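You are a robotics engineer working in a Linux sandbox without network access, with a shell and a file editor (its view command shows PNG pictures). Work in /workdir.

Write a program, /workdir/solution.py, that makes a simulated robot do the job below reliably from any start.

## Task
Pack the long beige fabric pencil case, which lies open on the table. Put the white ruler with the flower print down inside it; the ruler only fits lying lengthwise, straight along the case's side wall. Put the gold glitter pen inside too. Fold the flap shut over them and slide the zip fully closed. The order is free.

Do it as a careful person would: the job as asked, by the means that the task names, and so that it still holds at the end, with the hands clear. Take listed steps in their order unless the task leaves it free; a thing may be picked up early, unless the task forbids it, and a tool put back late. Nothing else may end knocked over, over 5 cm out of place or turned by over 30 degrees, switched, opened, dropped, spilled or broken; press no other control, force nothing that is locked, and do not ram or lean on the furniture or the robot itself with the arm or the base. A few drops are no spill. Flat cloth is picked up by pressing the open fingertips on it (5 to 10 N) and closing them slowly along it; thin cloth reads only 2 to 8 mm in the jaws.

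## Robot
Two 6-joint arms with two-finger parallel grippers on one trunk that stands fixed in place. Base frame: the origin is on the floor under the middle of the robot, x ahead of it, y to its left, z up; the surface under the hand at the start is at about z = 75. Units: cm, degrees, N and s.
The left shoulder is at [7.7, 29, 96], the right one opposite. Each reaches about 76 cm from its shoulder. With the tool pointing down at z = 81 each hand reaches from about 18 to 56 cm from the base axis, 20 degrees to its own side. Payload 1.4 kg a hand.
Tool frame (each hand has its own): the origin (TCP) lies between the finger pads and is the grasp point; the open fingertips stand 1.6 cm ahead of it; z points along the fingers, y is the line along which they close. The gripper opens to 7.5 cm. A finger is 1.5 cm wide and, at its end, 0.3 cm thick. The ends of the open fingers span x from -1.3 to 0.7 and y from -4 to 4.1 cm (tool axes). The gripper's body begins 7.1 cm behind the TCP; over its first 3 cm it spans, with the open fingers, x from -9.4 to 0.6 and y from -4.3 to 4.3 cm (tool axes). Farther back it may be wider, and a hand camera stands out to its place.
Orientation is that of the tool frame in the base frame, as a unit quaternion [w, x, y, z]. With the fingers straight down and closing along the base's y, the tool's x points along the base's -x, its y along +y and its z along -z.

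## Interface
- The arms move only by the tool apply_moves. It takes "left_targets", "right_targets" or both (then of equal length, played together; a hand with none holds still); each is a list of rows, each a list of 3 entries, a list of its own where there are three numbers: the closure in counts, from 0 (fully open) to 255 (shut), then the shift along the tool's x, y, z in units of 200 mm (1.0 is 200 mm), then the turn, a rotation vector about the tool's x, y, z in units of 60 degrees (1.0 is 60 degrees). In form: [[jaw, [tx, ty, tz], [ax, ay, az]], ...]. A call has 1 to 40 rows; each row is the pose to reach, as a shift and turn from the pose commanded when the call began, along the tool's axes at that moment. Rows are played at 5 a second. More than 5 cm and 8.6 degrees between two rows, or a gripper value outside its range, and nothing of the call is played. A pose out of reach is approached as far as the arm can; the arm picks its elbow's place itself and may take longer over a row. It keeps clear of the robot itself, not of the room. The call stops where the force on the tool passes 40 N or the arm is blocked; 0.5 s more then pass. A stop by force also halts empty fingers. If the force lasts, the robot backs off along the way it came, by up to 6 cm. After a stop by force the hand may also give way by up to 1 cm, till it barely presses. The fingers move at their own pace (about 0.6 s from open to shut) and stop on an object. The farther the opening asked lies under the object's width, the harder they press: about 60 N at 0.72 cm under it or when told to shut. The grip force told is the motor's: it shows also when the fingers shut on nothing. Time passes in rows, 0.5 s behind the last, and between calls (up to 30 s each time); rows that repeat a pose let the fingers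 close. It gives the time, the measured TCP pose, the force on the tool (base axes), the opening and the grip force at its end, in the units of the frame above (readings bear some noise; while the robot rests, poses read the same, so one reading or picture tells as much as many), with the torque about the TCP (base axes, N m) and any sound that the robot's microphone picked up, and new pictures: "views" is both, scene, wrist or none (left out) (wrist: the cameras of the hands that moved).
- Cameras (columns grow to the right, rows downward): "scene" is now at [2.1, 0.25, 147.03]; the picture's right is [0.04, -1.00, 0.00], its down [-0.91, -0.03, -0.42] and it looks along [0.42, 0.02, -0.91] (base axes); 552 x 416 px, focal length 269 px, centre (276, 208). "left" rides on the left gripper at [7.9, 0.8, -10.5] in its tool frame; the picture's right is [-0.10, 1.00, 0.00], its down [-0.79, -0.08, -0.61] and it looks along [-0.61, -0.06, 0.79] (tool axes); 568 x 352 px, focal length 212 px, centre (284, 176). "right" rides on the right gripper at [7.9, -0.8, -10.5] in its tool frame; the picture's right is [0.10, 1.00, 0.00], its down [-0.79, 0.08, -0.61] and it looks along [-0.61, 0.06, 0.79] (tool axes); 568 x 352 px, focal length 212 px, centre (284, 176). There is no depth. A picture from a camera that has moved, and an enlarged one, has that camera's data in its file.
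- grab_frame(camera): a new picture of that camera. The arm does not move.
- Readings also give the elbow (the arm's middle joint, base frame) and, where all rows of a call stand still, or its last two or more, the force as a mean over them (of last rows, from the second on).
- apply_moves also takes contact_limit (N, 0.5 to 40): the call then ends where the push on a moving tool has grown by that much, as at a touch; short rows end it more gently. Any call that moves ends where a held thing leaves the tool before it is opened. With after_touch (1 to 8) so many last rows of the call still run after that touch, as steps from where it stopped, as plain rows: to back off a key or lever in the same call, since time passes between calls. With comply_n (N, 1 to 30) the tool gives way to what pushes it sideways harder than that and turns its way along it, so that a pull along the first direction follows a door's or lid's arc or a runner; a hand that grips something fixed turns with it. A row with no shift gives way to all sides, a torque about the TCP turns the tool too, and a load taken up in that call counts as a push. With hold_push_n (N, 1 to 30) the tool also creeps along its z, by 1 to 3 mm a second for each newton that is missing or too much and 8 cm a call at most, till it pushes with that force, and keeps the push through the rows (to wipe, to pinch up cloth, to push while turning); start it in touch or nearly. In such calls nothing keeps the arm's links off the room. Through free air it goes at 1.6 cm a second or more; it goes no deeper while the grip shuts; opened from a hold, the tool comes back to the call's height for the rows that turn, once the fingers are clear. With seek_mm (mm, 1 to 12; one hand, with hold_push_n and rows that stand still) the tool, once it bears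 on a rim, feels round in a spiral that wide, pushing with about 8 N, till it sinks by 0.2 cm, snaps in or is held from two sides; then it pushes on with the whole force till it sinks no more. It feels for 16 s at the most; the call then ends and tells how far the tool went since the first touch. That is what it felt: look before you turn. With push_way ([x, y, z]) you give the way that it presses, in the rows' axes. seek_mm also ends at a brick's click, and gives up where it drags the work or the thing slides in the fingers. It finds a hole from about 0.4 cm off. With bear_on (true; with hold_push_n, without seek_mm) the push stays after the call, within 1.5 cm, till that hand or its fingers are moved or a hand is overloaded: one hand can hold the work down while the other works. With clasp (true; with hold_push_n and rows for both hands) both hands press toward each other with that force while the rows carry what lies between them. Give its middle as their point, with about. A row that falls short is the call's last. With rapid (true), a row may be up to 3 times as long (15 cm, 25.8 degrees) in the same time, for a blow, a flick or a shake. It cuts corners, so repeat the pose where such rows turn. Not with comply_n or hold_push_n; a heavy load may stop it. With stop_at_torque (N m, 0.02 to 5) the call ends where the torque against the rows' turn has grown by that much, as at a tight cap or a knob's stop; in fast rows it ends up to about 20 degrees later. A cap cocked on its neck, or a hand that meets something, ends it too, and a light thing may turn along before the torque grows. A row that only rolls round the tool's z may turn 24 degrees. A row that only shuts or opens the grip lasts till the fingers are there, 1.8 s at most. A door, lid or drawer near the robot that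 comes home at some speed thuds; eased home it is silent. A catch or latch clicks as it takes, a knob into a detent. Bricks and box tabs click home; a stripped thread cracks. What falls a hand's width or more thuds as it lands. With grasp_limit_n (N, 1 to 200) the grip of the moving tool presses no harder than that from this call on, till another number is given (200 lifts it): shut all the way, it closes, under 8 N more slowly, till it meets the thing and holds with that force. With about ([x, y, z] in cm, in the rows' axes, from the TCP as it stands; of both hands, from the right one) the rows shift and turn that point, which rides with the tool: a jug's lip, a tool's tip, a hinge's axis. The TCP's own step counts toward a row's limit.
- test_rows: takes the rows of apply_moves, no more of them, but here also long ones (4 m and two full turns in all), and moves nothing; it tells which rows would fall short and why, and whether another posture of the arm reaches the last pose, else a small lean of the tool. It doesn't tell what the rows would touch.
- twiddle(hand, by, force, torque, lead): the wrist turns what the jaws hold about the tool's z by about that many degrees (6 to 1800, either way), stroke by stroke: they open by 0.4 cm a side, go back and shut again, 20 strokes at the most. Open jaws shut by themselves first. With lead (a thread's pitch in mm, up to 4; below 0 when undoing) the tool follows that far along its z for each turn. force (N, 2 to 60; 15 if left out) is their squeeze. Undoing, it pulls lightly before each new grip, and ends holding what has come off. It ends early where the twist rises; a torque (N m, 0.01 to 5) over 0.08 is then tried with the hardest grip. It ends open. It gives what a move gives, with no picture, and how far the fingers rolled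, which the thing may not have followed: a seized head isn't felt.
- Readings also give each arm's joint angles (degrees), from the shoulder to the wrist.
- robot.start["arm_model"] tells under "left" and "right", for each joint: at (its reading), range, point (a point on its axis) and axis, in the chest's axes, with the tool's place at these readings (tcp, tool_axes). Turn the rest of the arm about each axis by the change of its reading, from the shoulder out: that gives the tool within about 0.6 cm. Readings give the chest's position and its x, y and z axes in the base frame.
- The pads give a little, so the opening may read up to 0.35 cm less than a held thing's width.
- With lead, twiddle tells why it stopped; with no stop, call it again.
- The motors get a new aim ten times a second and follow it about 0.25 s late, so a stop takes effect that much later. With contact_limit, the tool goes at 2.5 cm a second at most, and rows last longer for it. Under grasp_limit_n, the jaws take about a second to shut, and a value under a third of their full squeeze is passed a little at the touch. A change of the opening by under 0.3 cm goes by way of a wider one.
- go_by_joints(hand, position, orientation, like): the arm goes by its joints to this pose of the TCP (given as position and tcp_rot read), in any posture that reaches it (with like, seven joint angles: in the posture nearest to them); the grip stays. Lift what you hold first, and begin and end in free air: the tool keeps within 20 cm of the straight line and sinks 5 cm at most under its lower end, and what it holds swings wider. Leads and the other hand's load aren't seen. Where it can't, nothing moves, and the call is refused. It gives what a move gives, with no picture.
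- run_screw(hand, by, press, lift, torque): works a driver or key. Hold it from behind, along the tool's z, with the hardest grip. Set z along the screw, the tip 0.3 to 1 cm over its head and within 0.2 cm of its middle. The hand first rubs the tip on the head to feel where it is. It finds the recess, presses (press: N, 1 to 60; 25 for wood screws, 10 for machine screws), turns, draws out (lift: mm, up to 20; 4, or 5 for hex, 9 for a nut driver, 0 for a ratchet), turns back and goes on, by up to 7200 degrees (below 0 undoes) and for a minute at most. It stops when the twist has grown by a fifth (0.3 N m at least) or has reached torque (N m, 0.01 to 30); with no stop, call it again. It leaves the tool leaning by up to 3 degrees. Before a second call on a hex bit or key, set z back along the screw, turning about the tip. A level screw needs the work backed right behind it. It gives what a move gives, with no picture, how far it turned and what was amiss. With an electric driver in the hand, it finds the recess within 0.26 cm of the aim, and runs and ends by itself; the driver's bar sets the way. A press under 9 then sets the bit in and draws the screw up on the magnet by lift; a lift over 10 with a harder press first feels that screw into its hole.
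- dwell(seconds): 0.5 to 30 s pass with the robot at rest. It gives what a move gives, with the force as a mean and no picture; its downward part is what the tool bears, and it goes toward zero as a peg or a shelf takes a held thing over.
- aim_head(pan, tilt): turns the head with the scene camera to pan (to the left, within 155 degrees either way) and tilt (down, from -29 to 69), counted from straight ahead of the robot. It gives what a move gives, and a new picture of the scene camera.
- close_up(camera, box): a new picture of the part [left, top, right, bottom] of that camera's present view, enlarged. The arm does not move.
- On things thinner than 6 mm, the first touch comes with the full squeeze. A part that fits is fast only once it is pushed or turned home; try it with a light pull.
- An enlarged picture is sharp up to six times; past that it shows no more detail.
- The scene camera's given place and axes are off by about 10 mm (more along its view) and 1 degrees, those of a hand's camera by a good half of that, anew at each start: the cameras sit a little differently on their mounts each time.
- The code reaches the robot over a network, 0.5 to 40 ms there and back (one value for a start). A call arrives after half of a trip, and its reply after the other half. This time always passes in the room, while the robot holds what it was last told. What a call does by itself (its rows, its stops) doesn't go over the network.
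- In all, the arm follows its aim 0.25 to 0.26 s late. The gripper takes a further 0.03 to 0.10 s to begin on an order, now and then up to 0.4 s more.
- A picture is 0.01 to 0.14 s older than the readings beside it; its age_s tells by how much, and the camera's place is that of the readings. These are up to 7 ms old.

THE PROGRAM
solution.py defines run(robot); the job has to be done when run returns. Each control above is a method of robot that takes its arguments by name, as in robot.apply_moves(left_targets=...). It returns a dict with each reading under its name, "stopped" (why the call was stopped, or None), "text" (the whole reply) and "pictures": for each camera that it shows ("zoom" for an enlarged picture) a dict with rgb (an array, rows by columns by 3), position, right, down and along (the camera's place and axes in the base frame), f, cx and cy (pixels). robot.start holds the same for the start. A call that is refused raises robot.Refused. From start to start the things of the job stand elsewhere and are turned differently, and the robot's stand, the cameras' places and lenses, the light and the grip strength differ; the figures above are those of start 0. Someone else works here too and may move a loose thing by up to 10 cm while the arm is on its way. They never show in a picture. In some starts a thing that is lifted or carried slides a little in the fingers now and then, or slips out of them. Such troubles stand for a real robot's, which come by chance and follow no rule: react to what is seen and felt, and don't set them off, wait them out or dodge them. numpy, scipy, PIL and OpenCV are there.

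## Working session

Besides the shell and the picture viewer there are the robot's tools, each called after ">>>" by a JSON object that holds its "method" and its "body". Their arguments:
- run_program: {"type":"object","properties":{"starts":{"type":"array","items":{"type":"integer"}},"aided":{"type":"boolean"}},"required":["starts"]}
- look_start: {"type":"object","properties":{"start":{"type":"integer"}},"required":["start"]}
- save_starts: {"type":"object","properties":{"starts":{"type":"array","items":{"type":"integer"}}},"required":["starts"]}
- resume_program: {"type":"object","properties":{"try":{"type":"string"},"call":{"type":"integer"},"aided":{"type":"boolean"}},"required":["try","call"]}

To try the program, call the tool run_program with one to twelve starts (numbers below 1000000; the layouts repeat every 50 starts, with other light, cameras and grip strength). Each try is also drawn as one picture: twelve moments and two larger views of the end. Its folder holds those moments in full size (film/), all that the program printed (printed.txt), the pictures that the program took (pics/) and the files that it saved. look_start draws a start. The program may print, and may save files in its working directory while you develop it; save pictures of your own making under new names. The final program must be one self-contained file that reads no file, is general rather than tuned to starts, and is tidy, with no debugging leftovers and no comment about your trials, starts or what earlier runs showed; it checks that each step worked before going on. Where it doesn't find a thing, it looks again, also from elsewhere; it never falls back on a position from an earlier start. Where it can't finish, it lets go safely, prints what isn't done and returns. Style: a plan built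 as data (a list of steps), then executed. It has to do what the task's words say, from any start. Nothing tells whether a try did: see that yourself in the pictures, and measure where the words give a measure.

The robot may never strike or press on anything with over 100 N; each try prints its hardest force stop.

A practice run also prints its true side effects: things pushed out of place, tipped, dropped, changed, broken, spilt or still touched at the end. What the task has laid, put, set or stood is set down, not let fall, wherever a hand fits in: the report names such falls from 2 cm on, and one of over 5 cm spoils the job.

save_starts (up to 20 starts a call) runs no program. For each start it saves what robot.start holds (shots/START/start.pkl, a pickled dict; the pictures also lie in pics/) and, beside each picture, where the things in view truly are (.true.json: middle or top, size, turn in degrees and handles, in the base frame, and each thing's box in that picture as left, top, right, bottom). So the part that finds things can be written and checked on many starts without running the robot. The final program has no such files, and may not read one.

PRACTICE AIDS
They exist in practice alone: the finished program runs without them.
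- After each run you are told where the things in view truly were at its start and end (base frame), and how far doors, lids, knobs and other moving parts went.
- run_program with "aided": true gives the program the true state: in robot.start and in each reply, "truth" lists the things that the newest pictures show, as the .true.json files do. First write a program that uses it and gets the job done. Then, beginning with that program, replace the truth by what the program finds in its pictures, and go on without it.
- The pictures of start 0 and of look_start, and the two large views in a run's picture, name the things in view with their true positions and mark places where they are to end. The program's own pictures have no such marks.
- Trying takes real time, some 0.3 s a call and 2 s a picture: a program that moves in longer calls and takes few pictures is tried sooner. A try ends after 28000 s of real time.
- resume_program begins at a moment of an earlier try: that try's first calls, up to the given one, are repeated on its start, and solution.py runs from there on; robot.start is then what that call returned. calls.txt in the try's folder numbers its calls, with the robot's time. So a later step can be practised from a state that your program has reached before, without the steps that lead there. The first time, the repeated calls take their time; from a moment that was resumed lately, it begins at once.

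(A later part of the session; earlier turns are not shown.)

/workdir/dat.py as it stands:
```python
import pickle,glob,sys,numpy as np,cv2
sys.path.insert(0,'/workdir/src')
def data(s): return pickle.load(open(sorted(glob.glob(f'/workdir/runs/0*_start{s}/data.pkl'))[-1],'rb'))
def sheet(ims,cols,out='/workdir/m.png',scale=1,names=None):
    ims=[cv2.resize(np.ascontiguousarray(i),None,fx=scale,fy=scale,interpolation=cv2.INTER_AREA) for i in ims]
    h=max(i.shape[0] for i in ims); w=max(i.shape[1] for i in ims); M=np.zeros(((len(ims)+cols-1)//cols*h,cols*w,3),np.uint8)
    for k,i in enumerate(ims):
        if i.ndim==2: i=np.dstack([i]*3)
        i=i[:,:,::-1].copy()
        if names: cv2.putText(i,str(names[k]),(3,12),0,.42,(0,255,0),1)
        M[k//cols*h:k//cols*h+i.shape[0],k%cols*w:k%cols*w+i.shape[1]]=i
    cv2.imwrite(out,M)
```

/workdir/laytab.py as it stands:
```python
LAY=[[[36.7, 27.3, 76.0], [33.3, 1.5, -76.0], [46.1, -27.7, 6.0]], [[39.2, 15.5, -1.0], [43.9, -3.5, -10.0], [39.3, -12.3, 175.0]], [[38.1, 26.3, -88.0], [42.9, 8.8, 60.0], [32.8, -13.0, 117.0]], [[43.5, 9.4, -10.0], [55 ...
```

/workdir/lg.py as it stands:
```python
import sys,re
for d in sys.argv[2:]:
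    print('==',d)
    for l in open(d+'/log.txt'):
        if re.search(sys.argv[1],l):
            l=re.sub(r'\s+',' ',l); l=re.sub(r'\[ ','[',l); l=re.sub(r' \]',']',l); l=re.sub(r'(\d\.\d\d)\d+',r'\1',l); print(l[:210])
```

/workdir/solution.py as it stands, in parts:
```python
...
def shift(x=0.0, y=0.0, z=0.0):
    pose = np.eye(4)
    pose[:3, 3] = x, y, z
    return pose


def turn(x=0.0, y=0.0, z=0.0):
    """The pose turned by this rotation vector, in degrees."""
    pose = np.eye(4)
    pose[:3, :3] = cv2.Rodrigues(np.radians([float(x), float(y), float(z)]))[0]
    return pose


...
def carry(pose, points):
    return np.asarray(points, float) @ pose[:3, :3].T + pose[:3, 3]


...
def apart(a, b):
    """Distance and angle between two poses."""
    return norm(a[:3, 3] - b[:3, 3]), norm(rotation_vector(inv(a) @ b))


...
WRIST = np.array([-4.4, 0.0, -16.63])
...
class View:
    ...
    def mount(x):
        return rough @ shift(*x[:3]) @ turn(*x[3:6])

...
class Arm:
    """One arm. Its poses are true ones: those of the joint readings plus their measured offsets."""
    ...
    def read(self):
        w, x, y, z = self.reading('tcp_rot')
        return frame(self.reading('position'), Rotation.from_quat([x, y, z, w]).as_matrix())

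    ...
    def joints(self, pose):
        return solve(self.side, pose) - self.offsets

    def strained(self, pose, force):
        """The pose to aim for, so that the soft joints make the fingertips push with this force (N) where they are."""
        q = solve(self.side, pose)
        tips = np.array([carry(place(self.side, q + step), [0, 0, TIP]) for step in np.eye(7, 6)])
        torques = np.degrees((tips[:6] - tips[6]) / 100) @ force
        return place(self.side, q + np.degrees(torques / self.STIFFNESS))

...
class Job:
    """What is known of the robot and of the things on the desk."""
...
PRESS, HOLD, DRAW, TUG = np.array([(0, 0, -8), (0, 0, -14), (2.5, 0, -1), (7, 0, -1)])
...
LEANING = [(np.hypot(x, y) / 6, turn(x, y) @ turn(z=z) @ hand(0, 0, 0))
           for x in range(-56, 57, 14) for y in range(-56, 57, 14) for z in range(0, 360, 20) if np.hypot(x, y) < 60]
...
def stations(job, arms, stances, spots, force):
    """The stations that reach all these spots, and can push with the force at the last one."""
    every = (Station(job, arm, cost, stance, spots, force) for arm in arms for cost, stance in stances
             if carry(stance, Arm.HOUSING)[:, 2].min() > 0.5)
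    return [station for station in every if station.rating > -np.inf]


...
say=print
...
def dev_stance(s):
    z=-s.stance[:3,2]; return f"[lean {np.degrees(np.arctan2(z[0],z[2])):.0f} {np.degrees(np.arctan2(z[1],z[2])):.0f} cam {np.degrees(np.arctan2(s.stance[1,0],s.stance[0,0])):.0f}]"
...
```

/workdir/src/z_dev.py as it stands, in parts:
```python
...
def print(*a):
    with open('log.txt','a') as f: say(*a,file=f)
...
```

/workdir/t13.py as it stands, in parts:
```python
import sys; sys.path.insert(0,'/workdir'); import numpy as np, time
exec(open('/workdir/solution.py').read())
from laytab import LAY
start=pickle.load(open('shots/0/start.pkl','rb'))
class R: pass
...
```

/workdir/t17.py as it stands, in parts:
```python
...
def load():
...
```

>>> {"method": "run_program", "body": {"starts": [153,152,142,128,136,141], "aided": true}}

```text
start 153: the program ran to its end; ended at 277 s after 179 calls; force stops 0; side effects: none; picture: runs/028_start153/film.png
truly, at the start (base frame, cm): floral ruler middle [43.5, 9.4, 75.1], turned -100.0 degrees; pencil case top [55.0, -5.0, 75.3], turned -90.0 degrees; glitter pen middle [47.1, -6.2, 75.6], turned 67.0 degrees; pencil case flap middle [51.8, -5.0, 78.9], turned to 110.0 degrees (shut 0.0, open 110.0); key ring middle [54.6, -16.1, 76.9], turned to -0.2 degrees (shut -5.0, open 110.0); pencil case middle [55.0, -5.0, 77.0], turned -90.0 degrees; rubber stamp middle [65.0, 39.0, 78.9], turned -90.0 degrees; stapler arm middle [65.5, 53.8, 79.1], turned to -0.0 degrees (shut 0.0, open 9.0); stapler middle [65.5, 54.0, 76.6], turned -84.0 degrees
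truly, at the end (base frame, cm): floral ruler middle [43.5, 9.4, 75.1], turned -100.0 degrees; pencil case top [54.8, -5.7, 75.3], turned -90.0 degrees; glitter pen middle [47.1, -6.2, 75.6], turned 67.0 degrees; pencil case flap middle [53.6, -5.7, 78.7], turned to -0.0 degrees (shut 0.0, open 110.0); pencil case zip middle [54.8, -14.1, 79.5], slid to 0.0 (shut 0.0, open 16.0)
truly, parts that move: pencil case flap turns from 0 (shut) to 110 (open) degrees: 110 at the start, -0 to 110 on the way, -0 at the end; key ring turns from -5 (shut) to 110 (open) degrees: -0.2 at the start, -4.3 to -0.2 on the way, -4.3 at the end; stapler arm turns from 0 (shut) to 9 (open) degrees: -0 at the start, -0 to -0 on the way, -0 at the end; pencil case zip slides from 0 (shut) to 160 (open) mm: 160 at the start, -0 to 160 on the way, 0 at the end; pen button slides from 0 (shut) to 4 (open) mm: -0 at the start, -0 to -0 on the way, -0 at the end

start 152: the program ran to its end; ended at 225 s after 137 calls; force stops 0; side effects: none; picture: runs/028_start152/film.png
truly, at the start (base frame, cm): floral ruler middle [38.1, 26.3, 75.1], turned -178.0 degrees; pencil case top [42.9, 8.8, 75.3], turned 60.0 degrees; glitter pen middle [32.8, -13.0, 75.6], turned 117.0 degrees; pencil case flap middle [45.7, 7.2, 78.9], turned to 110.0 degrees (shut 0.0, open 110.0); pencil case middle [42.9, 8.8, 77.0], turned 60.0 degrees; key ring middle [48.7, 18.3, 76.9], turned to -0.2 degrees (shut -5.0, open 110.0)
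truly, at the end (base frame, cm): pencil case top [43.0, 8.3, 75.3], turned 59.0 degrees; glitter pen middle [32.8, -13.0, 75.6], turned 117.0 degrees; pencil case flap middle [44.1, 7.7, 78.7], turned to -0.0 degrees (shut 0.0, open 110.0); pencil case zip middle [47.3, 15.6, 79.5], slid to 0.0 (shut 0.0, open 16.0); pen button middle [36.2, -19.5, 75.5], slid to -0.0 (shut 0.0, open 0.4)
truly, parts that move: pencil case flap turns from 0 (shut) to 110 (open) degrees: 110 at the start, -0 to 110 on the way, -0 at the end; key ring turns from -5 (shut) to 110 (open) degrees: -0.2 at the start, -3.6 to -0.2 on the way, -3.6 at the end; stapler arm turns from 0 (shut) to 9 (open) degrees: -0 at the start, -0 to -0 on the way, -0 at the end; pencil case zip slides from 0 (shut) to 160 (open) mm: 160 at the start, -0 to 160 on the way, 0 at the end; pen button slides from 0 (shut) to 4 (open) mm: -0 at the start, -0 to -0 on the way, -0 at the end; letter scale tare button slides from 0 (shut) to 2 (open) mm: -0 at the start, -0 to -0 on the way, -0 at the end

start 142: the program ran to its end; ended at 317 s after 239 calls; force stops 0; side effects: none; picture: runs/028_start142/film.png
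truly, at the start (base frame, cm): floral ruler middle [44.4, 11.4, 75.1], turned -39.0 degrees; pencil case top [34.8, -6.0, 75.3], turned 161.0 degrees; glitter pen middle [43.1, -20.4, 75.6], turned 158.0 degrees; pencil case flap middle [35.8, -3.0, 78.9], turned to 110.0 degrees (shut 0.0, open 110.0); pencil case middle [34.8, -6.0, 77.0], turned 161.0 degrees; key ring middle [24.4, -2.1, 76.9], turned to -0.2 degrees (shut -5.0, open 110.0); zebra bookmark middle [58.3, -17.2, 76.5], turned -90.0 degrees; bird bookmark middle [60.2, -11.6, 76.5], turned -90.0 degrees; tape dispenser middle [66.0, 11.5, 78.6], turned -4.0 degrees; wrapped craft mat middle [58.1, -28.9, 75.1], turned -91.0 degrees; wrapped notebook middle [62.4, -15.1, 75.8], turned -90.0 degrees; pencil middle [64.2, -23.4, 75.4], turned -180.0 degrees; bear sticky note pack middle [57.6, -38.0, 75.2], turned -90.0 degrees
truly, at the end (base frame, cm): floral ruler middle [44.4, 11.4, 75.1], turned -39.0 degrees; pencil case top [34.8, -5.9, 75.3], turned 161.0 degrees; glitter pen middle [43.1, -20.4, 75.6], turned 158.0 degrees; pencil case flap middle [35.2, -4.8, 78.7], turned to -0.0 degrees (shut 0.0, open 110.0); pencil case zip middle [42.0, -8.4, 79.5], slid to 16.0 (shut 0.0, open 16.0); clear sticky note pack middle [56.7, -58.0, 75.2], turned -90.0 degrees
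truly, parts that move: pencil case flap turns from 0 (shut) to 110 (open) degrees: 110 at the start, -0 to 110 on the way, -0 at the end; key ring turns from -5 (shut) to 110 (open) degrees: -0.2 at the start, -1.3 to -0.2 on the way, -1.3 at the end; stapler arm turns from 0 (shut) to 9 (open) degrees: -0 at the start, -0 to -0 on the way, -0 at the end; pencil case zip slides from 0 (shut) to 160 (open) mm: 160 at the start, 160 to 160 on the way, 160 at the end; pen button slides from 0 (shut) to 4 (open) mm: -0 at the start, -0 to -0 on the way, -0 at the end
[116] close_zip: the left arm stopped short: out of reach
[156] close_zip: the fingers found no top to the case
[190] close_zip: the left arm stopped short: out of reach
[214] close_zip: the left arm stopped short: out of reach
[239] close_zip: the left arm stopped short: out of reach
[262] close_zip: the left arm stopped short: out of reach
[287] close_zip: the left arm stopped short: out of reach
[310] close_zip: the left arm stopped short: out of reach

start 128: the program ran to its end; ended at 223 s after 143 calls; force stops 0; side effects: none; picture: runs/028_start128/film.png
truly, at the start (base frame, cm): floral ruler middle [47.6, 26.9, 75.1], turned 105.0 degrees; pencil case top [38.1, 3.2, 75.3], turned 172.0 degrees; glitter pen middle [31.6, -14.2, 75.6], turned -121.0 degrees; pencil case flap middle [38.5, 6.3, 78.9], turned to 110.0 degrees (shut 0.0, open 110.0); pencil case middle [38.1, 3.2, 77.0], turned 172.0 degrees; key ring middle [27.2, 5.1, 76.9], turned to -0.2 degrees (shut -5.0, open 110.0); zebra bookmark middle [58.3, -12.2, 76.5], turned -90.0 degrees; bird bookmark middle [60.2, -6.6, 76.5], turned -90.0 degrees; rubber stamp middle [55.0, 49.0, 78.9], turned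 -90.0 degrees; wrapped craft mat middle [58.1, -23.9, 75.1], turned -91.0 degrees; wrapped notebook middle [62.4, -10.1, 75.8], turned -90.0 degrees; stapler arm middle [55.5, 63.8, 79.1], turned to -0.0 degrees (shut 0.0, open 9.0); pencil middle [64.2, -18.4, 75.4], turned -180.0 degrees; stapler middle [55.5, 64.0, 76.6], turned -84.0 degrees; bear sticky note pack middle [57.6, -33.0, 75.2], turned -90.0 degrees; glue tape roller middle [64.8, -23.3, 75.7], turned -90.0 degrees
truly, at the end (base frame, cm): pencil case top [37.8, 2.7, 75.3], turned 175.0 degrees; glitter pen middle [31.6, -14.2, 75.6], turned -121.0 degrees; pencil case flap middle [37.9, 3.9, 78.7], turned to -0.0 degrees (shut 0.0, open 110.0); pencil case zip middle [29.4, 3.4, 79.5], slid to 0.0 (shut 0.0, open 16.0); clear sticky note pack middle [56.7, -53.0, 75.2], turned -90.0 degrees
truly, parts that move: pencil case flap turns from 0 (shut) to 110 (open) degrees: 110 at the start, -0 to 110 on the way, -0 at the end; key ring turns from -5 (shut) to 110 (open) degrees: -0.2 at the start, -3.6 to -0.2 on the way, -3.6 at the end; stapler arm turns from 0 (shut) to 9 (open) degrees: -0 at the start, -0 to -0 on the way, -0 at the end; letter scale tare button slides from 0 (shut) to 2 (open) mm: -0 at the start, -0 to -0 on the way, -0 at the end; pencil case zip slides from 0 (shut) to 160 (open) mm: 160 at the start, -0 to 160 on the way, 0 at the end; pen button slides from 0 (shut) to 4 (open) mm: -0 at the start, -0 to -0 on the way, -0 at the end

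start 136: the program ran to its end; ended at 314 s after 205 calls; force stops 0; side effects: none; picture: runs/028_start136/film.png
truly, at the start (base frame, cm): floral ruler middle [41.9, 24.0, 75.1], turned -31.0 degrees; pencil case top [51.7, 3.9, 75.3], turned 177.0 degrees; glitter pen middle [44.9, -9.1, 75.6], turned 109.0 degrees; pencil case flap middle [51.9, 7.1, 78.9], turned to 110.0 degrees (shut 0.0, open 110.0); key ring middle [40.6, 4.9, 76.9], turned to -0.2 degrees (shut -5.0, open 110.0); pencil case middle [51.7, 3.9, 77.0], turned 177.0 degrees; rubber stamp middle [65.0, 44.0, 78.9], turned -90.0 degrees
truly, at the end (base frame, cm): pencil case top [49.0, 2.4, 75.3], turned 180.0 degrees; glitter pen middle [44.9, -9.1, 75.6], turned 109.0 degrees; pencil case flap middle [49.0, 3.6, 78.7], turned to -0.0 degrees (shut 0.0, open 110.0); pencil case zip middle [40.5, 2.4, 79.5], slid to 0.0 (shut 0.0, open 16.0)
truly, parts that move: pencil case flap turns from 0 (shut) to 110 (open) degrees: 110 at the start, -0 to 110 on the way, -0 at the end; key ring turns from -5 (shut) to 110 (open) degrees: -0.2 at the start, -3.8 to -0.2 on the way, -3.8 at the end; pencil case zip slides from 0 (shut) to 160 (open) mm: 160 at the start, -0 to 160 on the way, 0 at the end; pen button slides from 0 (shut) to 4 (open) mm: -0 at the start, -0 to -0 on the way, -0 at the end
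[130] close_zip: the right arm stopped short: stopped in row 10 (right hand): the arm was blocked (hand on something 
[177] close_zip: the right arm stopped short: stopped in row 10 (right hand): the arm was blocked (hand on something

start 141: the program ran to its end; ended at 281 s after 183 calls; force stops 0; side effects: none; picture: runs/028_start141/film.png
truly, at the start (base frame, cm): floral ruler middle [37.5, 15.3, 75.1], turned -34.0 degrees; pencil case top [55.0, 5.0, 75.3], turned -90.0 degrees; glitter pen middle [45.6, -11.4, 75.6], turned 25.0 degrees; pencil case flap middle [51.8, 5.0, 78.9], turned to 110.0 degrees (shut 0.0, open 110.0); key ring middle [54.6, -6.1, 76.9], turned to -0.2 degrees (shut -5.0, open 110.0); pencil case middle [55.0, 5.0, 77.0], turned -90.0 degrees; zebra bookmark middle [68.3, -12.2, 76.5], turned -90.0 degrees
truly, at the end (base frame, cm): pencil case top [55.0, 4.5, 75.3], turned -91.0 degrees; glitter pen middle [45.6, -11.4, 75.6], turned 25.0 degrees; pencil case flap middle [53.8, 4.6, 78.7], turned to -0.0 degrees (shut 0.0, open 110.0); pencil case zip middle [55.0, -3.9, 79.5], slid to 0.0 (shut 0.0, open 16.0)
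truly, parts that move: pencil case flap turns from 0 (shut) to 110 (open) degrees: 110 at the start, -0 to 110 on the way, -0 at the end; key ring turns from -5 (shut) to 110 (open) degrees: -0.2 at the start, -3.9 to -0.2 on the way, -3.9 at the end; pencil case zip slides from 0 (shut) to 160 (open) mm: 160 at the start, -0 to 160 on the way, 0 at the end; pen button slides from 0 (shut) to 4 (open) mm: -0 at the start, -0 to -0 on the way, -0 at the end; letter scale tare button slides from 0 (shut) to 2 (open) mm: -0 at the start, -0 to -0 on the way, -0 at the end
[138] close_zip: the fingers missed the slider
```

```bash
cd /workdir; python lg.py 'stretch|held|holder|pinched|drawn|tugged|slider|pressed|>>|Trying' runs/028_start142 | head -22| cut -c1-260;  python lg.py 'stretch|held|holder|pinched|drawn|tugged|slider|pressed|>>|Trying' runs/028_start136 runs/028_start141 | cut -c1-200
```

```text
== runs/028_start142
 [98s] pressed [-0.1 -0.76 3.46] F [2.1, 1.9, 11.2] r gap 0.00 miss [0. 0. 0.] | case [0.25 0.75 -0.1] -0 t0 flap -0.0 zip 16.0 
 slider -7.30 true -7.45 sign 0.08 4.26 
stretch -7.3 0.5 hold 7.6 room 2.1 right 12 [lean 0 8 cam -0] holder 4 [lean 0 -56 cam 0] 
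 >> None ["left hand out of reach, approached as far as the arm can: row 6 (row 6: the arm would meet the robot's body; short by 0.7 cm and 1.0 degrees)"] 
Trying to close the zip: the left arm stopped short: out of reach 
 slider -7.35 true -7.45 sign 0.08 4.62 
stretch -7.4 0.5 hold 7.6 room 2.1 right 12 [lean 0 8 cam -0] holder 3 [lean 0 -56 cam 0] 
 [147s] held [8.19 -0.18 3.36] F [-0.1, 0.0, 15.3] l gap 0.01 miss [0. 0. 0.] | case [0.24 0.5 0.13] 0 t0 flap -0.0 zip 16.0 
Trying to close the zip: the fingers found no top to the case 
 slider -7.20 true -7.45 sign 0.07 3.80 
stretch -7.2 0.5 hold 7.6 room 2.1 right 12 [lean 0 8 cam -0] holder 3 [lean 0 -56 cam 0] 
 >> None ["left hand out of reach, approached as far as the arm can: row 6 (row 6: the arm would meet the robot's body; short by 0.8 cm and 1.0 degrees)"] 
Trying to close the zip: the left arm stopped short: out of reach 
 slider -7.35 true -7.45 sign 0.07 4.03 
stretch -7.4 0.5 hold 7.6 room 2.1 right 12 [lean 0 8 cam -0] holder 3 [lean 0 -56 cam 0] 
 >> None ["left hand out of reach, approached as far as the arm can: row 7 (row 7: the arm would meet the robot's body; short by 2.0 cm and 3.0 degrees)"] 
Trying to close the zip: the left arm stopped short: out of reach 
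 slider -7.25 true -7.45 sign 0.05 4.12 
stretch -7.3 0.5 hold 7.6 room 2.1 right 12 [lean 0 8 cam -0] holder 3 [lean 0 -56 cam 0] 
 >> None ["left hand out of reach, approached as far as the arm can: row 7 (row 7: the arm would meet the robot's body; short by 1.8 cm and 3.0 degrees)"] 
Trying to close the zip: the left arm stopped short: out of reach 
== runs/028_start136
 [99s] pressed [0.02 -0.88 3.32] F [1.5, -0.2, 10.3] l gap 0.07 miss [0. 0. 0.] | case [0.22 1.64 -0.25] -2 t0 flap -0.0 zip 16.0 
 slider -7.25 true -7.45 sign 0.19 11.47 
stretch -7.3 0.5 hold 7.6 room 2.0 left -11 [lean 31 -16 cam 9] holder 10 [lean 50 50 cam -42] 
 >> stopped in row 10 (right hand): the arm was blocked (hand on something outside); the commanded pose is now the measured one [] 
Trying to close the zip: the right arm stopped short: stopped in row 10 (right hand): the arm was blocked (hand on something outside); the commanded pose is now the measured one 
 slider -7.25 true -7.45 sign 0.20 12.65 
stretch -7.3 0.5 hold 7.6 room 1.6 left -3 [lean 30 -8 cam 5] holder 10 [lean 50 50 cam -42] 
 >> stopped in row 10 (right hand): the arm was blocked (hand on something outside); the commanded pose is now the measured one [] 
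Trying to close the zip: the right arm stopped short: stopped in row 10 (right hand): the arm was blocked (hand on something outside); the commanded pose is now the measured one 
 slider -7.20 true -7.45 sign 0.20 15.78 
stretch -7.2 0.5 hold 7.6 room 3.0 left -13 [lean 21 -16 cam 6] holder 12 [lean 34 45 cam -25] 
 [216s] held [8.02 0.02 3.42] F [-1.4, -1.1, 16.1] r gap 0.01 miss [0. 0. 0.] | case [0.65 1.43 0.26] -2 t0 flap 0.0 zip 16.0 
 [227s] pinched [-7.36 0.27 4.28] l gap 0.47 miss [0.14 -0.22 0.73] | case [0.77 1.32 0.29] -2 t0 flap -0.0 zip 16.0 
 holder [8.19 -0.16 3.4] F [-0.8 -0.5 14.5] drawer F [1.8 -0.6 2.6] 
 [232s] drawn [0.58 0.3 4.31] l gap 0.48 miss [0. 0. 0.] | case [0.77 1.32 0.29] -2 t0 flap -0.0 zip 8.23 
 holder [8.21 -0.16 3.4] F [0. -0.6 14.3] drawer F [5.4 0.1 2.1] 
 slider 0.50 true 0.34 sign 0.18 15.41 
stretch 0.5 9.0 hold -4.5 room 2.8 right 5 [lean 30 -0 cam -0] holder 8 [lean 0 -56 cam 0] 
 [265s] held [-3.96 -0.15 3.26] F [-2.8, 0.6, 16.8] l gap 0.00 miss [0. 0. 0.] | case [0.53 1.7 -0.04] -2 t0 flap -0.0 zip 8.21 
 [278s] pinched [0.4 0.18 3.96] r gap 0.43 miss [0.05 -0.18 0.49] | case [0.65 1.61 -0.17] -2 t0 flap -0.0 zip 8.27 
 holder [-3.82 -0.25 3.12] F [-2.1 0.4 16.5] drawer F [-0.2 -0.4 3.8] 
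 [282s] drawn [8.91 0.18 3.96] r gap 0.43 miss [0. 0. 0.] | case [0.75 1.61 -0.17] -2 t0 flap -0.0 zip 0.08 
 holder [-3.74 -0.26 3.15] F [-1.3 0.4 15.9] drawer F [4.4 2. 1.4] 
 [284s] tugged [9.25 0.38 3.84] r gap 0.43 miss [0. 0. 0.] | case [0.75 1.61 -0.17] -2 t0 flap -0.0 zip -0.0 
 holder [-3.69 -0.26 3.15] F [-1.4 0.6 15.6] drawer F [5.5 -2.1 4.7] 
 slider 8.60 true 8.55 sign 0.10 5.21 
== runs/028_start141
 [99s] pressed [-0.07 -0.43 3.83] F [2.8, -1.0, 8.3] l gap 0.00 miss [0. 0. 0.] | case [-1.72 0.26 -0.12] 3 t0 flap -0.0 zip 16.0 
 slider -7.15 true -7.45 sign 0.18 13.42 
stretch -7.2 0.5 hold 7.6 room 3.2 left 1 [lean -20 0 cam -0] holder 15 [lean 29 -15 cam -137] 
 [128s] held [7.36 -0.57 3.12] F [2.4, 0.2, 15.1] r gap 0.03 miss [0. 0. 0.] | case [-1.89 0.35 0.36] 1 t0 flap -0.0 zip 16.0 
 [138s] pinched [-7.12 0.14 3.92] l gap 3.76 miss [0.14 -0.06 0.41] | case [-1.64 0.62 0.24] 3 t0 flap -0.0 zip 16.0 
 holder [7.62 -0.22 3.] F [1.4 0.1 15.2] drawer F [-5.6 0.3 2.8] 
Trying to close the zip: the fingers missed the slider 
 slider -7.20 true -7.45 sign 0.18 14.83 
stretch -7.2 0.5 hold 7.6 room 3.2 left 1 [lean -20 0 cam -0] holder 15 [lean 29 -15 cam -137] 
 [182s] held [7.45 -0.83 3.01] F [-3.5, -0.6, 15.2] r gap 0.01 miss [0. 0. 0.] | case [-1.85 0.47 0.27] 2 t0 flap -0.0 zip 16.0 
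 [194s] pinched [-7.07 0.27 4.42] l gap 0.45 miss [0.26 -0.17 0.56] | case [-1.71 0.64 0.2] 2 t0 flap -0.0 zip 15.96 
 holder [7.63 -0.48 2.93] F [-0.9 0.5 15.5] drawer F [-5.6 0.9 3.3] 
 [198s] drawn [1.02 0.34 4.53] l gap 0.45 miss [0. 0. 0.] | case [-1.61 0.75 0.2] 2 t0 flap -0.0 zip 8.07 
 holder [7.66 -0.49 2.92] F [-2.3 -2.5 16.4] drawer F [-9.3 3.6 2.4] 
 slider 0.65 true 0.49 sign 0.09 6.44 
stretch 0.6 9.0 hold -7.6 room 4.5 right -8 [lean 40 -8 cam 7] holder 17 [lean -14 -14 cam -78] 
 [232s] held [-7.67 -0.65 3.61] F [2.3, -1.0, 16.7] l gap 0.01 miss [0. 0. 0.] | case [-1.45 0.54 -0.01] 3 t0 flap -0.0 zip 8.06 
 [244s] pinched [0.46 -0.2 3.55] r gap 0.47 miss [-0.24 0.1 0.49] | case [-1.03 0.02 0.01] 2 t0 flap -0.0 zip 8.06 
 holder [-7.26 -1.08 3.62] F [2.3 0. 17.1] drawer F [-1.7 -1.2 3.2] 
 [248s] drawn [8.95 -0.25 3.63] r gap 0.47 miss [0. 0. 0.] | case [-0.93 0.03 0.01] 2 t0 flap -0.0 zip 0.14 
 holder [-7.19 -1.05 3.63] F [1.2 -0.6 16.2] drawer F [3.4 3.3 0.1] 
 [250s] tugged [9.45 -0.24 3.42] r gap 0.47 miss [0. 0. 0.] | case [-0.93 0.03 0.01] 2 t0 flap -0.0 zip -0.0 
 holder [-7.14 -1.06 3.63] F [0.2 0.1 16.2] drawer F [3.6 7.9 3.3] 
 slider 8.50 true 8.55 sign 0.05 3.62 
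```

```bash
cd /workdir; grep -n -A6 '147s' runs/028_start142/log.txt | cut -c1-200; head -c 1500 runs/028_start136/calls.txt; echo; awk -F' ' 'NR>=78 && NR<=92' runs/028_start136/calls.txt | cut -c1-220; python lg.py 'stretch|drawn|tugged|slider|>>|Trying|sight' runs/028_start153 | cut -c1-170; ls runs/028_start136/film
```

```text
31:  [147s] held [ 8.19 -0.18  3.36] F [-0.1, 0.0, 15.3] l gap 0.01 miss [0. 0. 0.] | case [0.24 0.5  0.13] 0 t0 flap -0.0 zip 16.0
32-  sight case r q 0.91 change [-0.14 -0.35  0.09] [ 0.07 -0.04  0.71] err [0.39 0.85 0.04]
33-Trying to close the zip: the fingers found no top to the case
34-    ruler at [44.4 11.4 75.1] in case [ -3.41 -19.58   0.1 ] z[0.  0.2] yaw 70 tilt 0
35-    pen at [ 43.1 -20.4  75.6] in case [-12.54  10.91   0.6 ] z[0.  1.2] yaw -3 tilt 0
36-survey case [1.13, 0.92, 0.89]
37-survey case [1.84]
1 3.1 s apply_moves
2 7.1 s apply_moves
3 8.3 s aim_head
4 9.3 s close_up
5 9.4 s close_up
6 9.6 s close_up
7 10.2 s close_up
8 11.0 s close_up
9 11.1 s close_up
10 11.3 s close_up
11 18.1 s apply_moves
12 18.1 s grab_frame
13 21.2 s apply_moves
14 21.3 s grab_frame
15 27.1 s apply_moves
16 27.1 s grab_frame
17 29.7 s apply_moves
18 29.7 s grab_frame
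19 32.6 s apply_moves
20 32.7 s grab_frame
21 37.0 s apply_moves
22 41.7 s apply_moves
23 41.7 s grab_frame
24 44.5 s apply_moves
25 44.5 s grab_frame
26 49.5 s apply_moves
27 49.5 s grab_frame
28 52.1 s apply_moves
29 52.1 s grab_frame
30 54.8 s apply_moves
31 54.9 s grab_frame
32 63.1 s apply_moves
33 78.7 s apply_moves
34 78.8 s grab_frame
35 79.4 s test_rows
36 80.3 s apply_moves
37 81.8 s apply_moves
38 83.1 s apply_moves
39 83.8 s apply_moves
40 85.0 s apply_moves
41 85.8 s apply_moves
42 87.5 s apply_moves
43 87.5 s test_rows
44 88.8 s apply_moves
45 90.4 s apply_moves
46 91.1 s apply_moves
47 91.1 s grab_frame
48 91.6 s test_rows
49 92.5 s apply_moves
50 93.3 s apply_moves
51 94.1 s apply_moves
52 94.8 s apply_moves
53 96.5 s apply_moves
54 97.3 s apply_moves
55 98.8 s apply_moves
56 98.8 s test_rows
57 100.4 s apply_moves
58 101.2 s apply_moves
59 101.2 s grab_frame
60 101.8 s test_rows
61 106.3 s apply_moves
62 106.3 s grab_frame
63 107.0 s test_rows
64 107.0 s close_up
65 107.0 s test_rows
66 117.7 s apply_moves
67 121.9 s apply_moves
68 121.9 s grab_frame
69 122.4 s test_rows
70 123.9 s apply_moves
71 124.6 s apply_mo
78 132.2 s apply_moves
79 133.5 s apply_moves
80 135.2 s apply_moves
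81 136.0 s apply_moves
82 140.8 s apply_moves
83 141.8 s aim_head
84 142.2 s close_up
85 142.4 s close_up
86 142.6 s close_up
87 143.0 s close_up
88 143.4 s close_up
89 144.2 s close_up
90 144.3 s close_up
91 144.4 s close_up
92 151.8 s apply_moves
== runs/028_start153
 sight case r q 0.96 change [-0.46 0.05 0.13] [-0.27 0.22 0.14] err [0.79 1.09 -0.12] 
 sight case r q 1.00 change [-0.07 -0.21 0.03] [-0.06 -0.18 -0.13] err [0.87 1.02 -0.16] 
 sight case r q 1.00 change [0.08 -0.05 -0.05] [-0.02 -0. 0.12] err [0.89 1.07 -0.11] 
 sight case r q 0.95 change [0.18 -0.16 -0.12] [0.13 0.02 -0.16] err [0.7 1.23 0.01] 
 slider -7.20 true -7.45 sign 0.25 19.84 
stretch -7.2 0.5 hold 7.6 room 3.1 left -8 [lean -40 -8 cam 173] holder 17 [lean 14 -14 cam -121] 
 sight case r q 0.92 change [-0.1 0.13 0.03] [-0.06 0.12 -0.15] err [0.8 1.1 -0.02] 
 sight case l q 1.00 change [0.4 -0.02 -0.01] [0.14 -0.19 0.12] err [0.31 1.13 -0.02] 
 [136s] drawn [0.36 0.18 4.11] l gap 0.43 miss [0. 0. 0.] | case [0.4 1.22 -0.02] 1 t1 flap -0.0 zip 8.89 
 sight case r q 0.97 change [-0.32 -0.02 -0.12] [0.21 0.07 0.21] err [0.73 1.25 0.1] 
 slider -0.00 true -0.20 sign 0.04 3.72 
stretch -0.0 9.0 hold -7.6 room 2.6 right 4 [lean 10 -0 cam 180] holder 13 [lean -30 -30 cam -41] 
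 sight case l q 0.98 change [0.32 -0.22 0.03] [0.01 -0.21 -0.75] err [0.4 1.46 0.07] 
 sight case r q 1.00 change [-0.28 0.54 0.04] [-0.03 0.04 -0.24] err [0.76 1.03 0.03] 
 [190s] drawn [6.54 0.46 4.04] r gap 0.43 miss [0. 0. 0.] | case [1.16 1.04 0.03] 0 t0 flap -0.0 zip 3.06 
 [192s] tugged [6.76 0.44 3.93] r gap 0.43 miss [0. 0. 0.] | case [1.26 1.04 0.03] 0 t0 flap -0.0 zip 2.92 
 sight case r q 0.95 change [0.34 -0.31 -0.09] [0.13 0.02 0.85] err [0.75 1.14 0.12] 
 slider 5.90 true 5.65 sign 0.05 4.31 
stretch 5.9 9.0 hold -7.6 room 2.6 right 12 [lean -0 -0 cam 180] holder 17 [lean -14 -14 cam -40] 
 sight case l q 0.95 change [0.05 -0.02 -0.45] [-1.09 -0.09 -0.3] err [0.69 1.11 0.59] 
 sight case r q 0.95 change [0.09 0.32 0.29] [0.01 0. 0.36] err [0.7 0.83 0.27] 
 [245s] drawn [9.15 0.41 4.08] r gap 0.46 miss [0. 0. 0.] | case [0.7 0.93 0.27] 1 t0 flap -0.0 zip -0.0 
 [246s] tugged [9.46 0.36 3.97] r gap 0.46 miss [0. 0. 0.] | case [0.7 0.93 0.27] 1 t0 flap -0.0 zip -0.0 
 sight case r q 0.96 change [-0.02 -0.23 0.16] [0.1 0.09 -0.31] err [0.81 1.17 0.11] 
 slider 8.55 true 8.55 sign 0.03 3.27 
00_0s.png
01_18s.png
02_42s.png
03_79s.png
04_94s.png
05_118s.png
06_141s.png
07_163s.png
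08_188s.png
09_245s.png
10_287s.png
11_314s.png
```

```bash
cd /workdir; python lg.py 'pinched|drawn|tugged|holder \[' runs/028_start153 runs/028_start152 runs/028_start128 | cut -c1-150; sed -n 70,78p runs/028_start136/calls.txt; ls runs/028_start136 runs/028_start142 | tr '\n' ' '; python - <<'E'
import cv2,numpy as np
from dat import sheet
import glob
fs=sorted(glob.glob('/workdir/runs/028_start136/v0[45]*.jpg'))[:1]+sorted(glob.glob('/workdir/runs/028_start142/v0[6-9]*.jpg'))[:3]
print(fs)
sheet([cv2.imread(f)[:,:,::-1] for f in fs],2,names=[f[14:] for f in fs])
E
```

```text
== runs/028_start153
 [132s] pinched [-6.95 0.15 3.97] l gap 0.43 miss [0.11 -0.14 0.56] | case [0.3 1.22 -0.02] 1 t0 flap -0.0 zip 15.9 
 holder [7.14 -0.49 3.38] F [-2.2 -1.2 15.5] drawer F [4.5 -1. 4.1] 
 [136s] drawn [0.36 0.18 4.11] l gap 0.43 miss [0. 0. 0.] | case [0.4 1.22 -0.02] 1 t1 flap -0.0 zip 8.89 
 holder [7.19 -0.51 3.38] F [-3.9 -1.1 15.8] drawer F [-6. 7.5 1.3] 
 [186s] pinched [-0.18 0.28 4.02] r gap 0.44 miss [0.28 0.18 0.56] | case [0.86 1.13 0.03] 0 t0 flap -0.0 zip 8.77 
 holder [-6.85 -1.02 3.09] F [-1.5 0.6 15.1] drawer F [-6.5 -2.6 3.2] 
 [190s] drawn [6.54 0.46 4.04] r gap 0.43 miss [0. 0. 0.] | case [1.16 1.04 0.03] 0 t0 flap -0.0 zip 3.06 
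 holder [-6.63 -0.93 3.11] F [-0.2 0.3 13.6] drawer F [7.3 8.8 -0.4] 
 [192s] tugged [6.76 0.44 3.93] r gap 0.43 miss [0. 0. 0.] | case [1.26 1.04 0.03] 0 t0 flap -0.0 zip 2.92 
 holder [-6.59 -0.92 3.11] F [-1.8 0. 14.5] drawer F [-6.2 6.9 3.4] 
 [242s] pinched [5.9 0.24 4.04] r gap 0.46 miss [0.23 -0. 0.52] | case [0.7 0.93 0.27] 1 t0 flap -0.0 zip 2.9 
 holder [-7.37 -0.71 3.44] F [-3.4 2. 14.8] drawer F [-6.8 -2.2 3.4] 
 [245s] drawn [9.15 0.41 4.08] r gap 0.46 miss [0. 0. 0.] | case [0.7 0.93 0.27] 1 t0 flap -0.0 zip -0.0 
 holder [-7.35 -0.7 3.44] F [-3.7 0.9 15.2] drawer F [9.5 4.6 2.2] 
 [246s] tugged [9.46 0.36 3.97] r gap 0.46 miss [0. 0. 0.] | case [0.7 0.93 0.27] 1 t0 flap -0.0 zip -0.0 
 holder [-7.29 -0.73 3.46] F [-2.7 0.1 14.4] drawer F [-2.2 6.7 3.4] 
== runs/028_start152
 [133s] pinched [-7.03 -0.19 4.03] r gap 0.45 miss [0.24 0.02 0.49] | case [0.23 -0.67 0.09] 0 t0 flap -0.0 zip 16.0 
 holder [7.96 0.92 3.59] F [-0.8 0.1 15.] drawer F [-1.5 -0.6 4.1] 
 [137s] drawn [0.97 -0.03 4.15] r gap 0.45 miss [0. 0. 0.] | case [0.23 -0.67 0.09] 0 t0 flap -0.0 zip 8.19 
 holder [8.01 0.9 3.59] F [-0.5 -0.6 15.] drawer F [-9.9 -11.1 0.3] 
 [190s] pinched [0.57 0.03 3.89] l gap 0.45 miss [-0.02 0.03 0.31] | case [0.53 -0.61 0.03] 0 t0 flap -0.0 zip 8.18 
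 holder [-8.02 0.14 3.71] F [-2.3 -1.1 15.1] drawer F [-2.6 0.7 2.4] 
 [194s] drawn [9.11 0.15 3.81] l gap 0.45 miss [0. 0. 0.] | case [0.56 -0.47 0.03] 0 t0 flap -0.0 zip -0.0 
 holder [-7.99 0.15 3.72] F [-1.8 -0.3 16.4] drawer F [-7.2 -2.4 -0.3] 
 [196s] tugged [9.32 0.14 3.82] l gap 0.45 miss [0. 0. 0.] | case [0.56 -0.47 0.03] 0 t0 flap -0.0 zip -0.0 
 holder [-7.96 0.17 3.7] F [-2.2 0.2 15.4] drawer F [-5.2 -5.3 0.8] 
== runs/028_start128
 [129s] pinched [-7.09 0.08 4.06] r gap 0.50 miss [-0.17 -0.06 0.58] | case [0.04 0.01 0.29] 0 t0 flap -0.0 zip 16.0 
 holder [8.35 -0.68 4.23] F [-1.2 -0.2 14.6] drawer F [1.8 1.7 5.] 
 [133s] drawn [1.6 -0.04 4.19] r gap 0.50 miss [0. 0. 0.] | case [0.04 0.01 0.29] 0 t0 flap -0.0 zip 7.58 
 holder [8.39 -0.68 4.22] F [-0.5 0.5 14.6] drawer F [6.8 3.1 2.] 
 [188s] pinched [1.17 -0.12 4.26] l gap 0.48 miss [-0.07 0.11 0.64] | case [-0.21 -0.14 0.04] -1 t0 flap -0.0 zip 7.57 
 holder [-7.04 0.2 3.3] F [-1.1 -0.3 16.] drawer F [-1.3 1.1 3.4] 
 [192s] drawn [9.07 -0.14 4.43] l gap 0.48 miss [0. 0. 0.] | case [-0.11 -0.13 0.04] -1 t0 flap -0.0 zip -0.0 
 holder [-6.97 0.2 3.31] F [-0.4 0.4 15.8] drawer F [8.7 -2.9 0.4] 
 [194s] tugged [9.27 -0.15 4.41] l gap 0.48 miss [0. 0. 0.] | case [-0.11 -0.13 0.04] -1 t0 flap -0.0 zip -0.0 
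 holder [-6.93 0.2 3.31] F [-1.8 -0.1 16.] drawer F [11.2 -1.7 4.] 
70 123.9 s apply_moves
71 124.6 s apply_moves
72 125.3 s apply_moves
73 126.6 s apply_moves
74 127.4 s apply_moves
75 130.4 s apply_moves
76 130.4 s test_rows
77 131.4 s dwell
78 132.2 s apply_moves
runs/028_start136: calls.txt film film.png log.pkl log.txt pics printed.txt solution.py v00_case.jpg v01_case.jpg v02_case.jpg v03_case.jpg v05_case.jpg v06_case.jpg v08_case.jpg v09_case.jpg v11_case.jpg v12_case.jpg v13_case.jpg v15_case.jpg v16_case.jpg v17_case.jpg  runs/028_start142: calls.txt film film.png log.pkl log.txt pics printed.txt solution.py v00_case.jpg v01_case.jpg v02_case.jpg v03_case.jpg v05_case.jpg v07_case.jpg v08_case.jpg v09_case.jpg v11_case.jpg v13_case.jpg v15_case.jpg v17_case.jpg v19_case.jpg ['/workdir/runs/028_start136/v05_case.jpg', '/workdir/runs/028_start142/v07_case.jpg', '/workdir/runs/028_start142/v08_case.jpg', '/workdir/runs/028_start142/v09_case.jpg']
```

View /workdir/m.png

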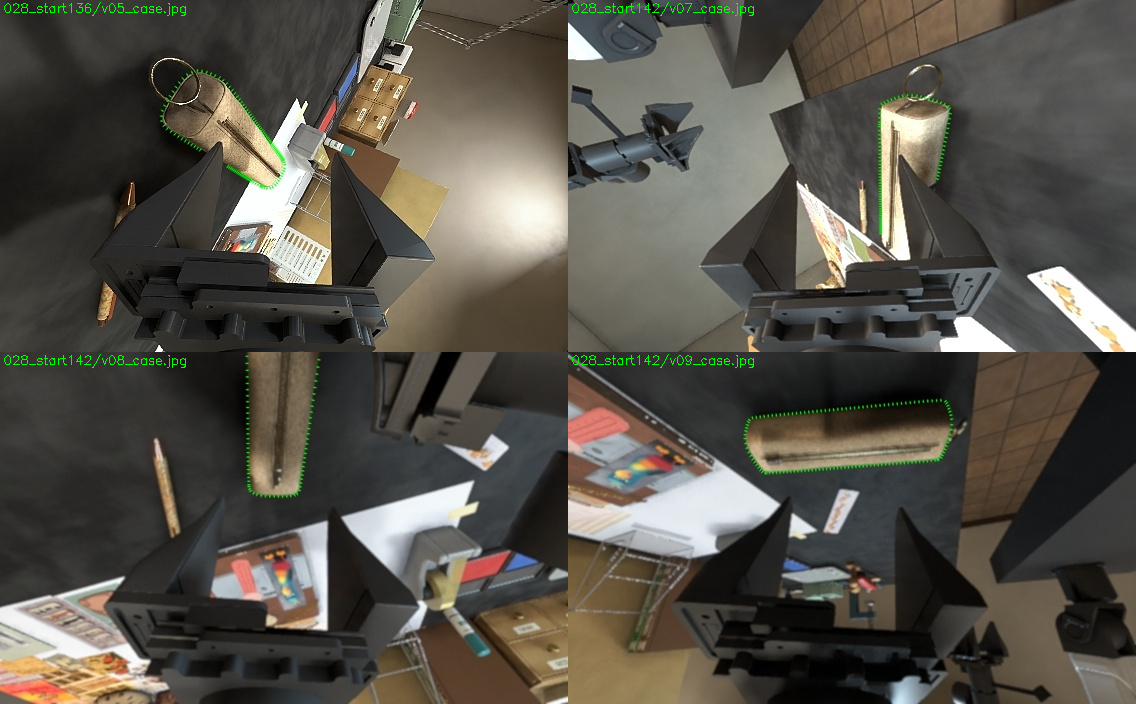

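```bash
cd /workdir; cat > t22.py <<'E'
exec(open('/workdir/solution.py').read())
from laytab import LAY
start=pickle.load(open('shots/0/start.pkl','rb'))
class R: pass
r=R(); r.start=start
for k,side,x,name in ((42,'left',7.6,'[lean 0 -56 cam 0]'),(36,'right',7.6,'[lean 50 50 cam -42]'),(36,'right',7.6,'[lean 34 45 cam -25]'),(36,'left',-4.5,'[lean 0 -56 cam 0]'),(41,'right',7.6,'[lean 29 -15 cam -137]'),(3,'left',-7.6,'[lean -30 -30 cam -41]')):
    job=Job(r); job.places={n:shift(x,y,75)@turn(z=w) for n,(x,y,w) in zip(('ruler','case','pen'),LAY[k])}
    arm=job.arms[side=='right']
    for s in stations(job,[arm],LEANING,[(x,0,3.5)],HOLD):
        if dev_stance(s).replace('-0 ','0 ').replace('-0]','0]')==name:
            p=s.poses[0]; q=arm.strained(p,HOLD); say(k,name,np.round(apart(p,q),1),'dq',arm.joints(q)-arm.joints(p),'cam',carry(q,arm.mount[:3,3]),'wrist',carry(q,WRIST),'minx',carry(q,Arm.HOUSING)[:,0].min().round(1),'cam0',carry(p,arm.mount[:3,3]))
E
python t22.py
```

```text
42 [lean 0 -56 cam 0] [ 6.2 11.9] dq [ 0.    3.95  1.94  1.23 10.66 -2.93] cam [22.24 10.43 81.18] wrist [35.28 10.29 85.74] minx 18.7 cam0 [23.51  8.89 84.6 ]
36 [lean 50 50 cam -42] [12.6 21.2] dq [ 0.    5.58  3.49 12.08 -2.39  3.02] cam [26.02 -1.01 76.75] wrist [ 32.41 -11.51  83.  ] minx 22.6 cam0 [30.62  2.66 83.38]
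36 [lean 34 45 cam -25] [11.3 18.5] dq [-0.    5.54  3.56  9.35 -4.34  2.64] cam [27.31 -3.33 78.71] wrist [ 36.67 -10.79  85.55] minx 24.0 cam0 [31.55 -0.01 84.15]
41 [lean 29 -15 cam -137] [10.3 15.3] dq [ 0.    6.07  3.5   4.36 -7.21  1.69] cam [43.57 -4.33 82.67] wrist [ 51.46 -14.96  86.54] minx 39.2 cam0 [46.37 -2.96 90.06]
3 [lean -30 -30 cam -41] [11.7 17.9] dq [ 0.    6.1   3.81  7.57  5.17 -2.24] cam [39.84  4.4  80.59] wrist [46.71 15.2  85.79] minx 35.7 cam0 [43.91  2.43 87.73]
```

```bash
cd /workdir; cat runs/02*/log.txt runs/01[89]*/log.txt 2>/dev/null | grep -h '>>' | sed -E 's/row [0-9]+//g; s/(left|right) hand//; s/[0-9.]+//g' | cut -c1-190 | sort | uniq -c | sort -rn | head
```

```text
     19    >> stopped in  (): the held thing left the tool; the commanded pose is now the measured one []
      9    >> None [" out of reach, approached as far as the arm can:  (: the arm would meet the robot's body; short by  cm and  degrees)"]
      6    >> stopped in  (): the force on the tool changed by as much as was asked; the commanded pose now lies on the row's line, as far along as the tool got []
      2    >> stopped in  (): the force on the tool passed its limit at  N (the readings are from after the stop); the commanded pose is now the measured one []
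      2    >> stopped in  (): the arm was blocked (hand on something outside); the commanded pose is now the measured one []
      2    >> None [' out of reach, approached as far as the arm can:  (: joint  at its end ( is at the shoulder); short by  cm and  degrees)']
      1    >> None [' out of reach, approached as far as the arm can:  (: the arm would meet the other arm; short by  cm and  degrees)']
```

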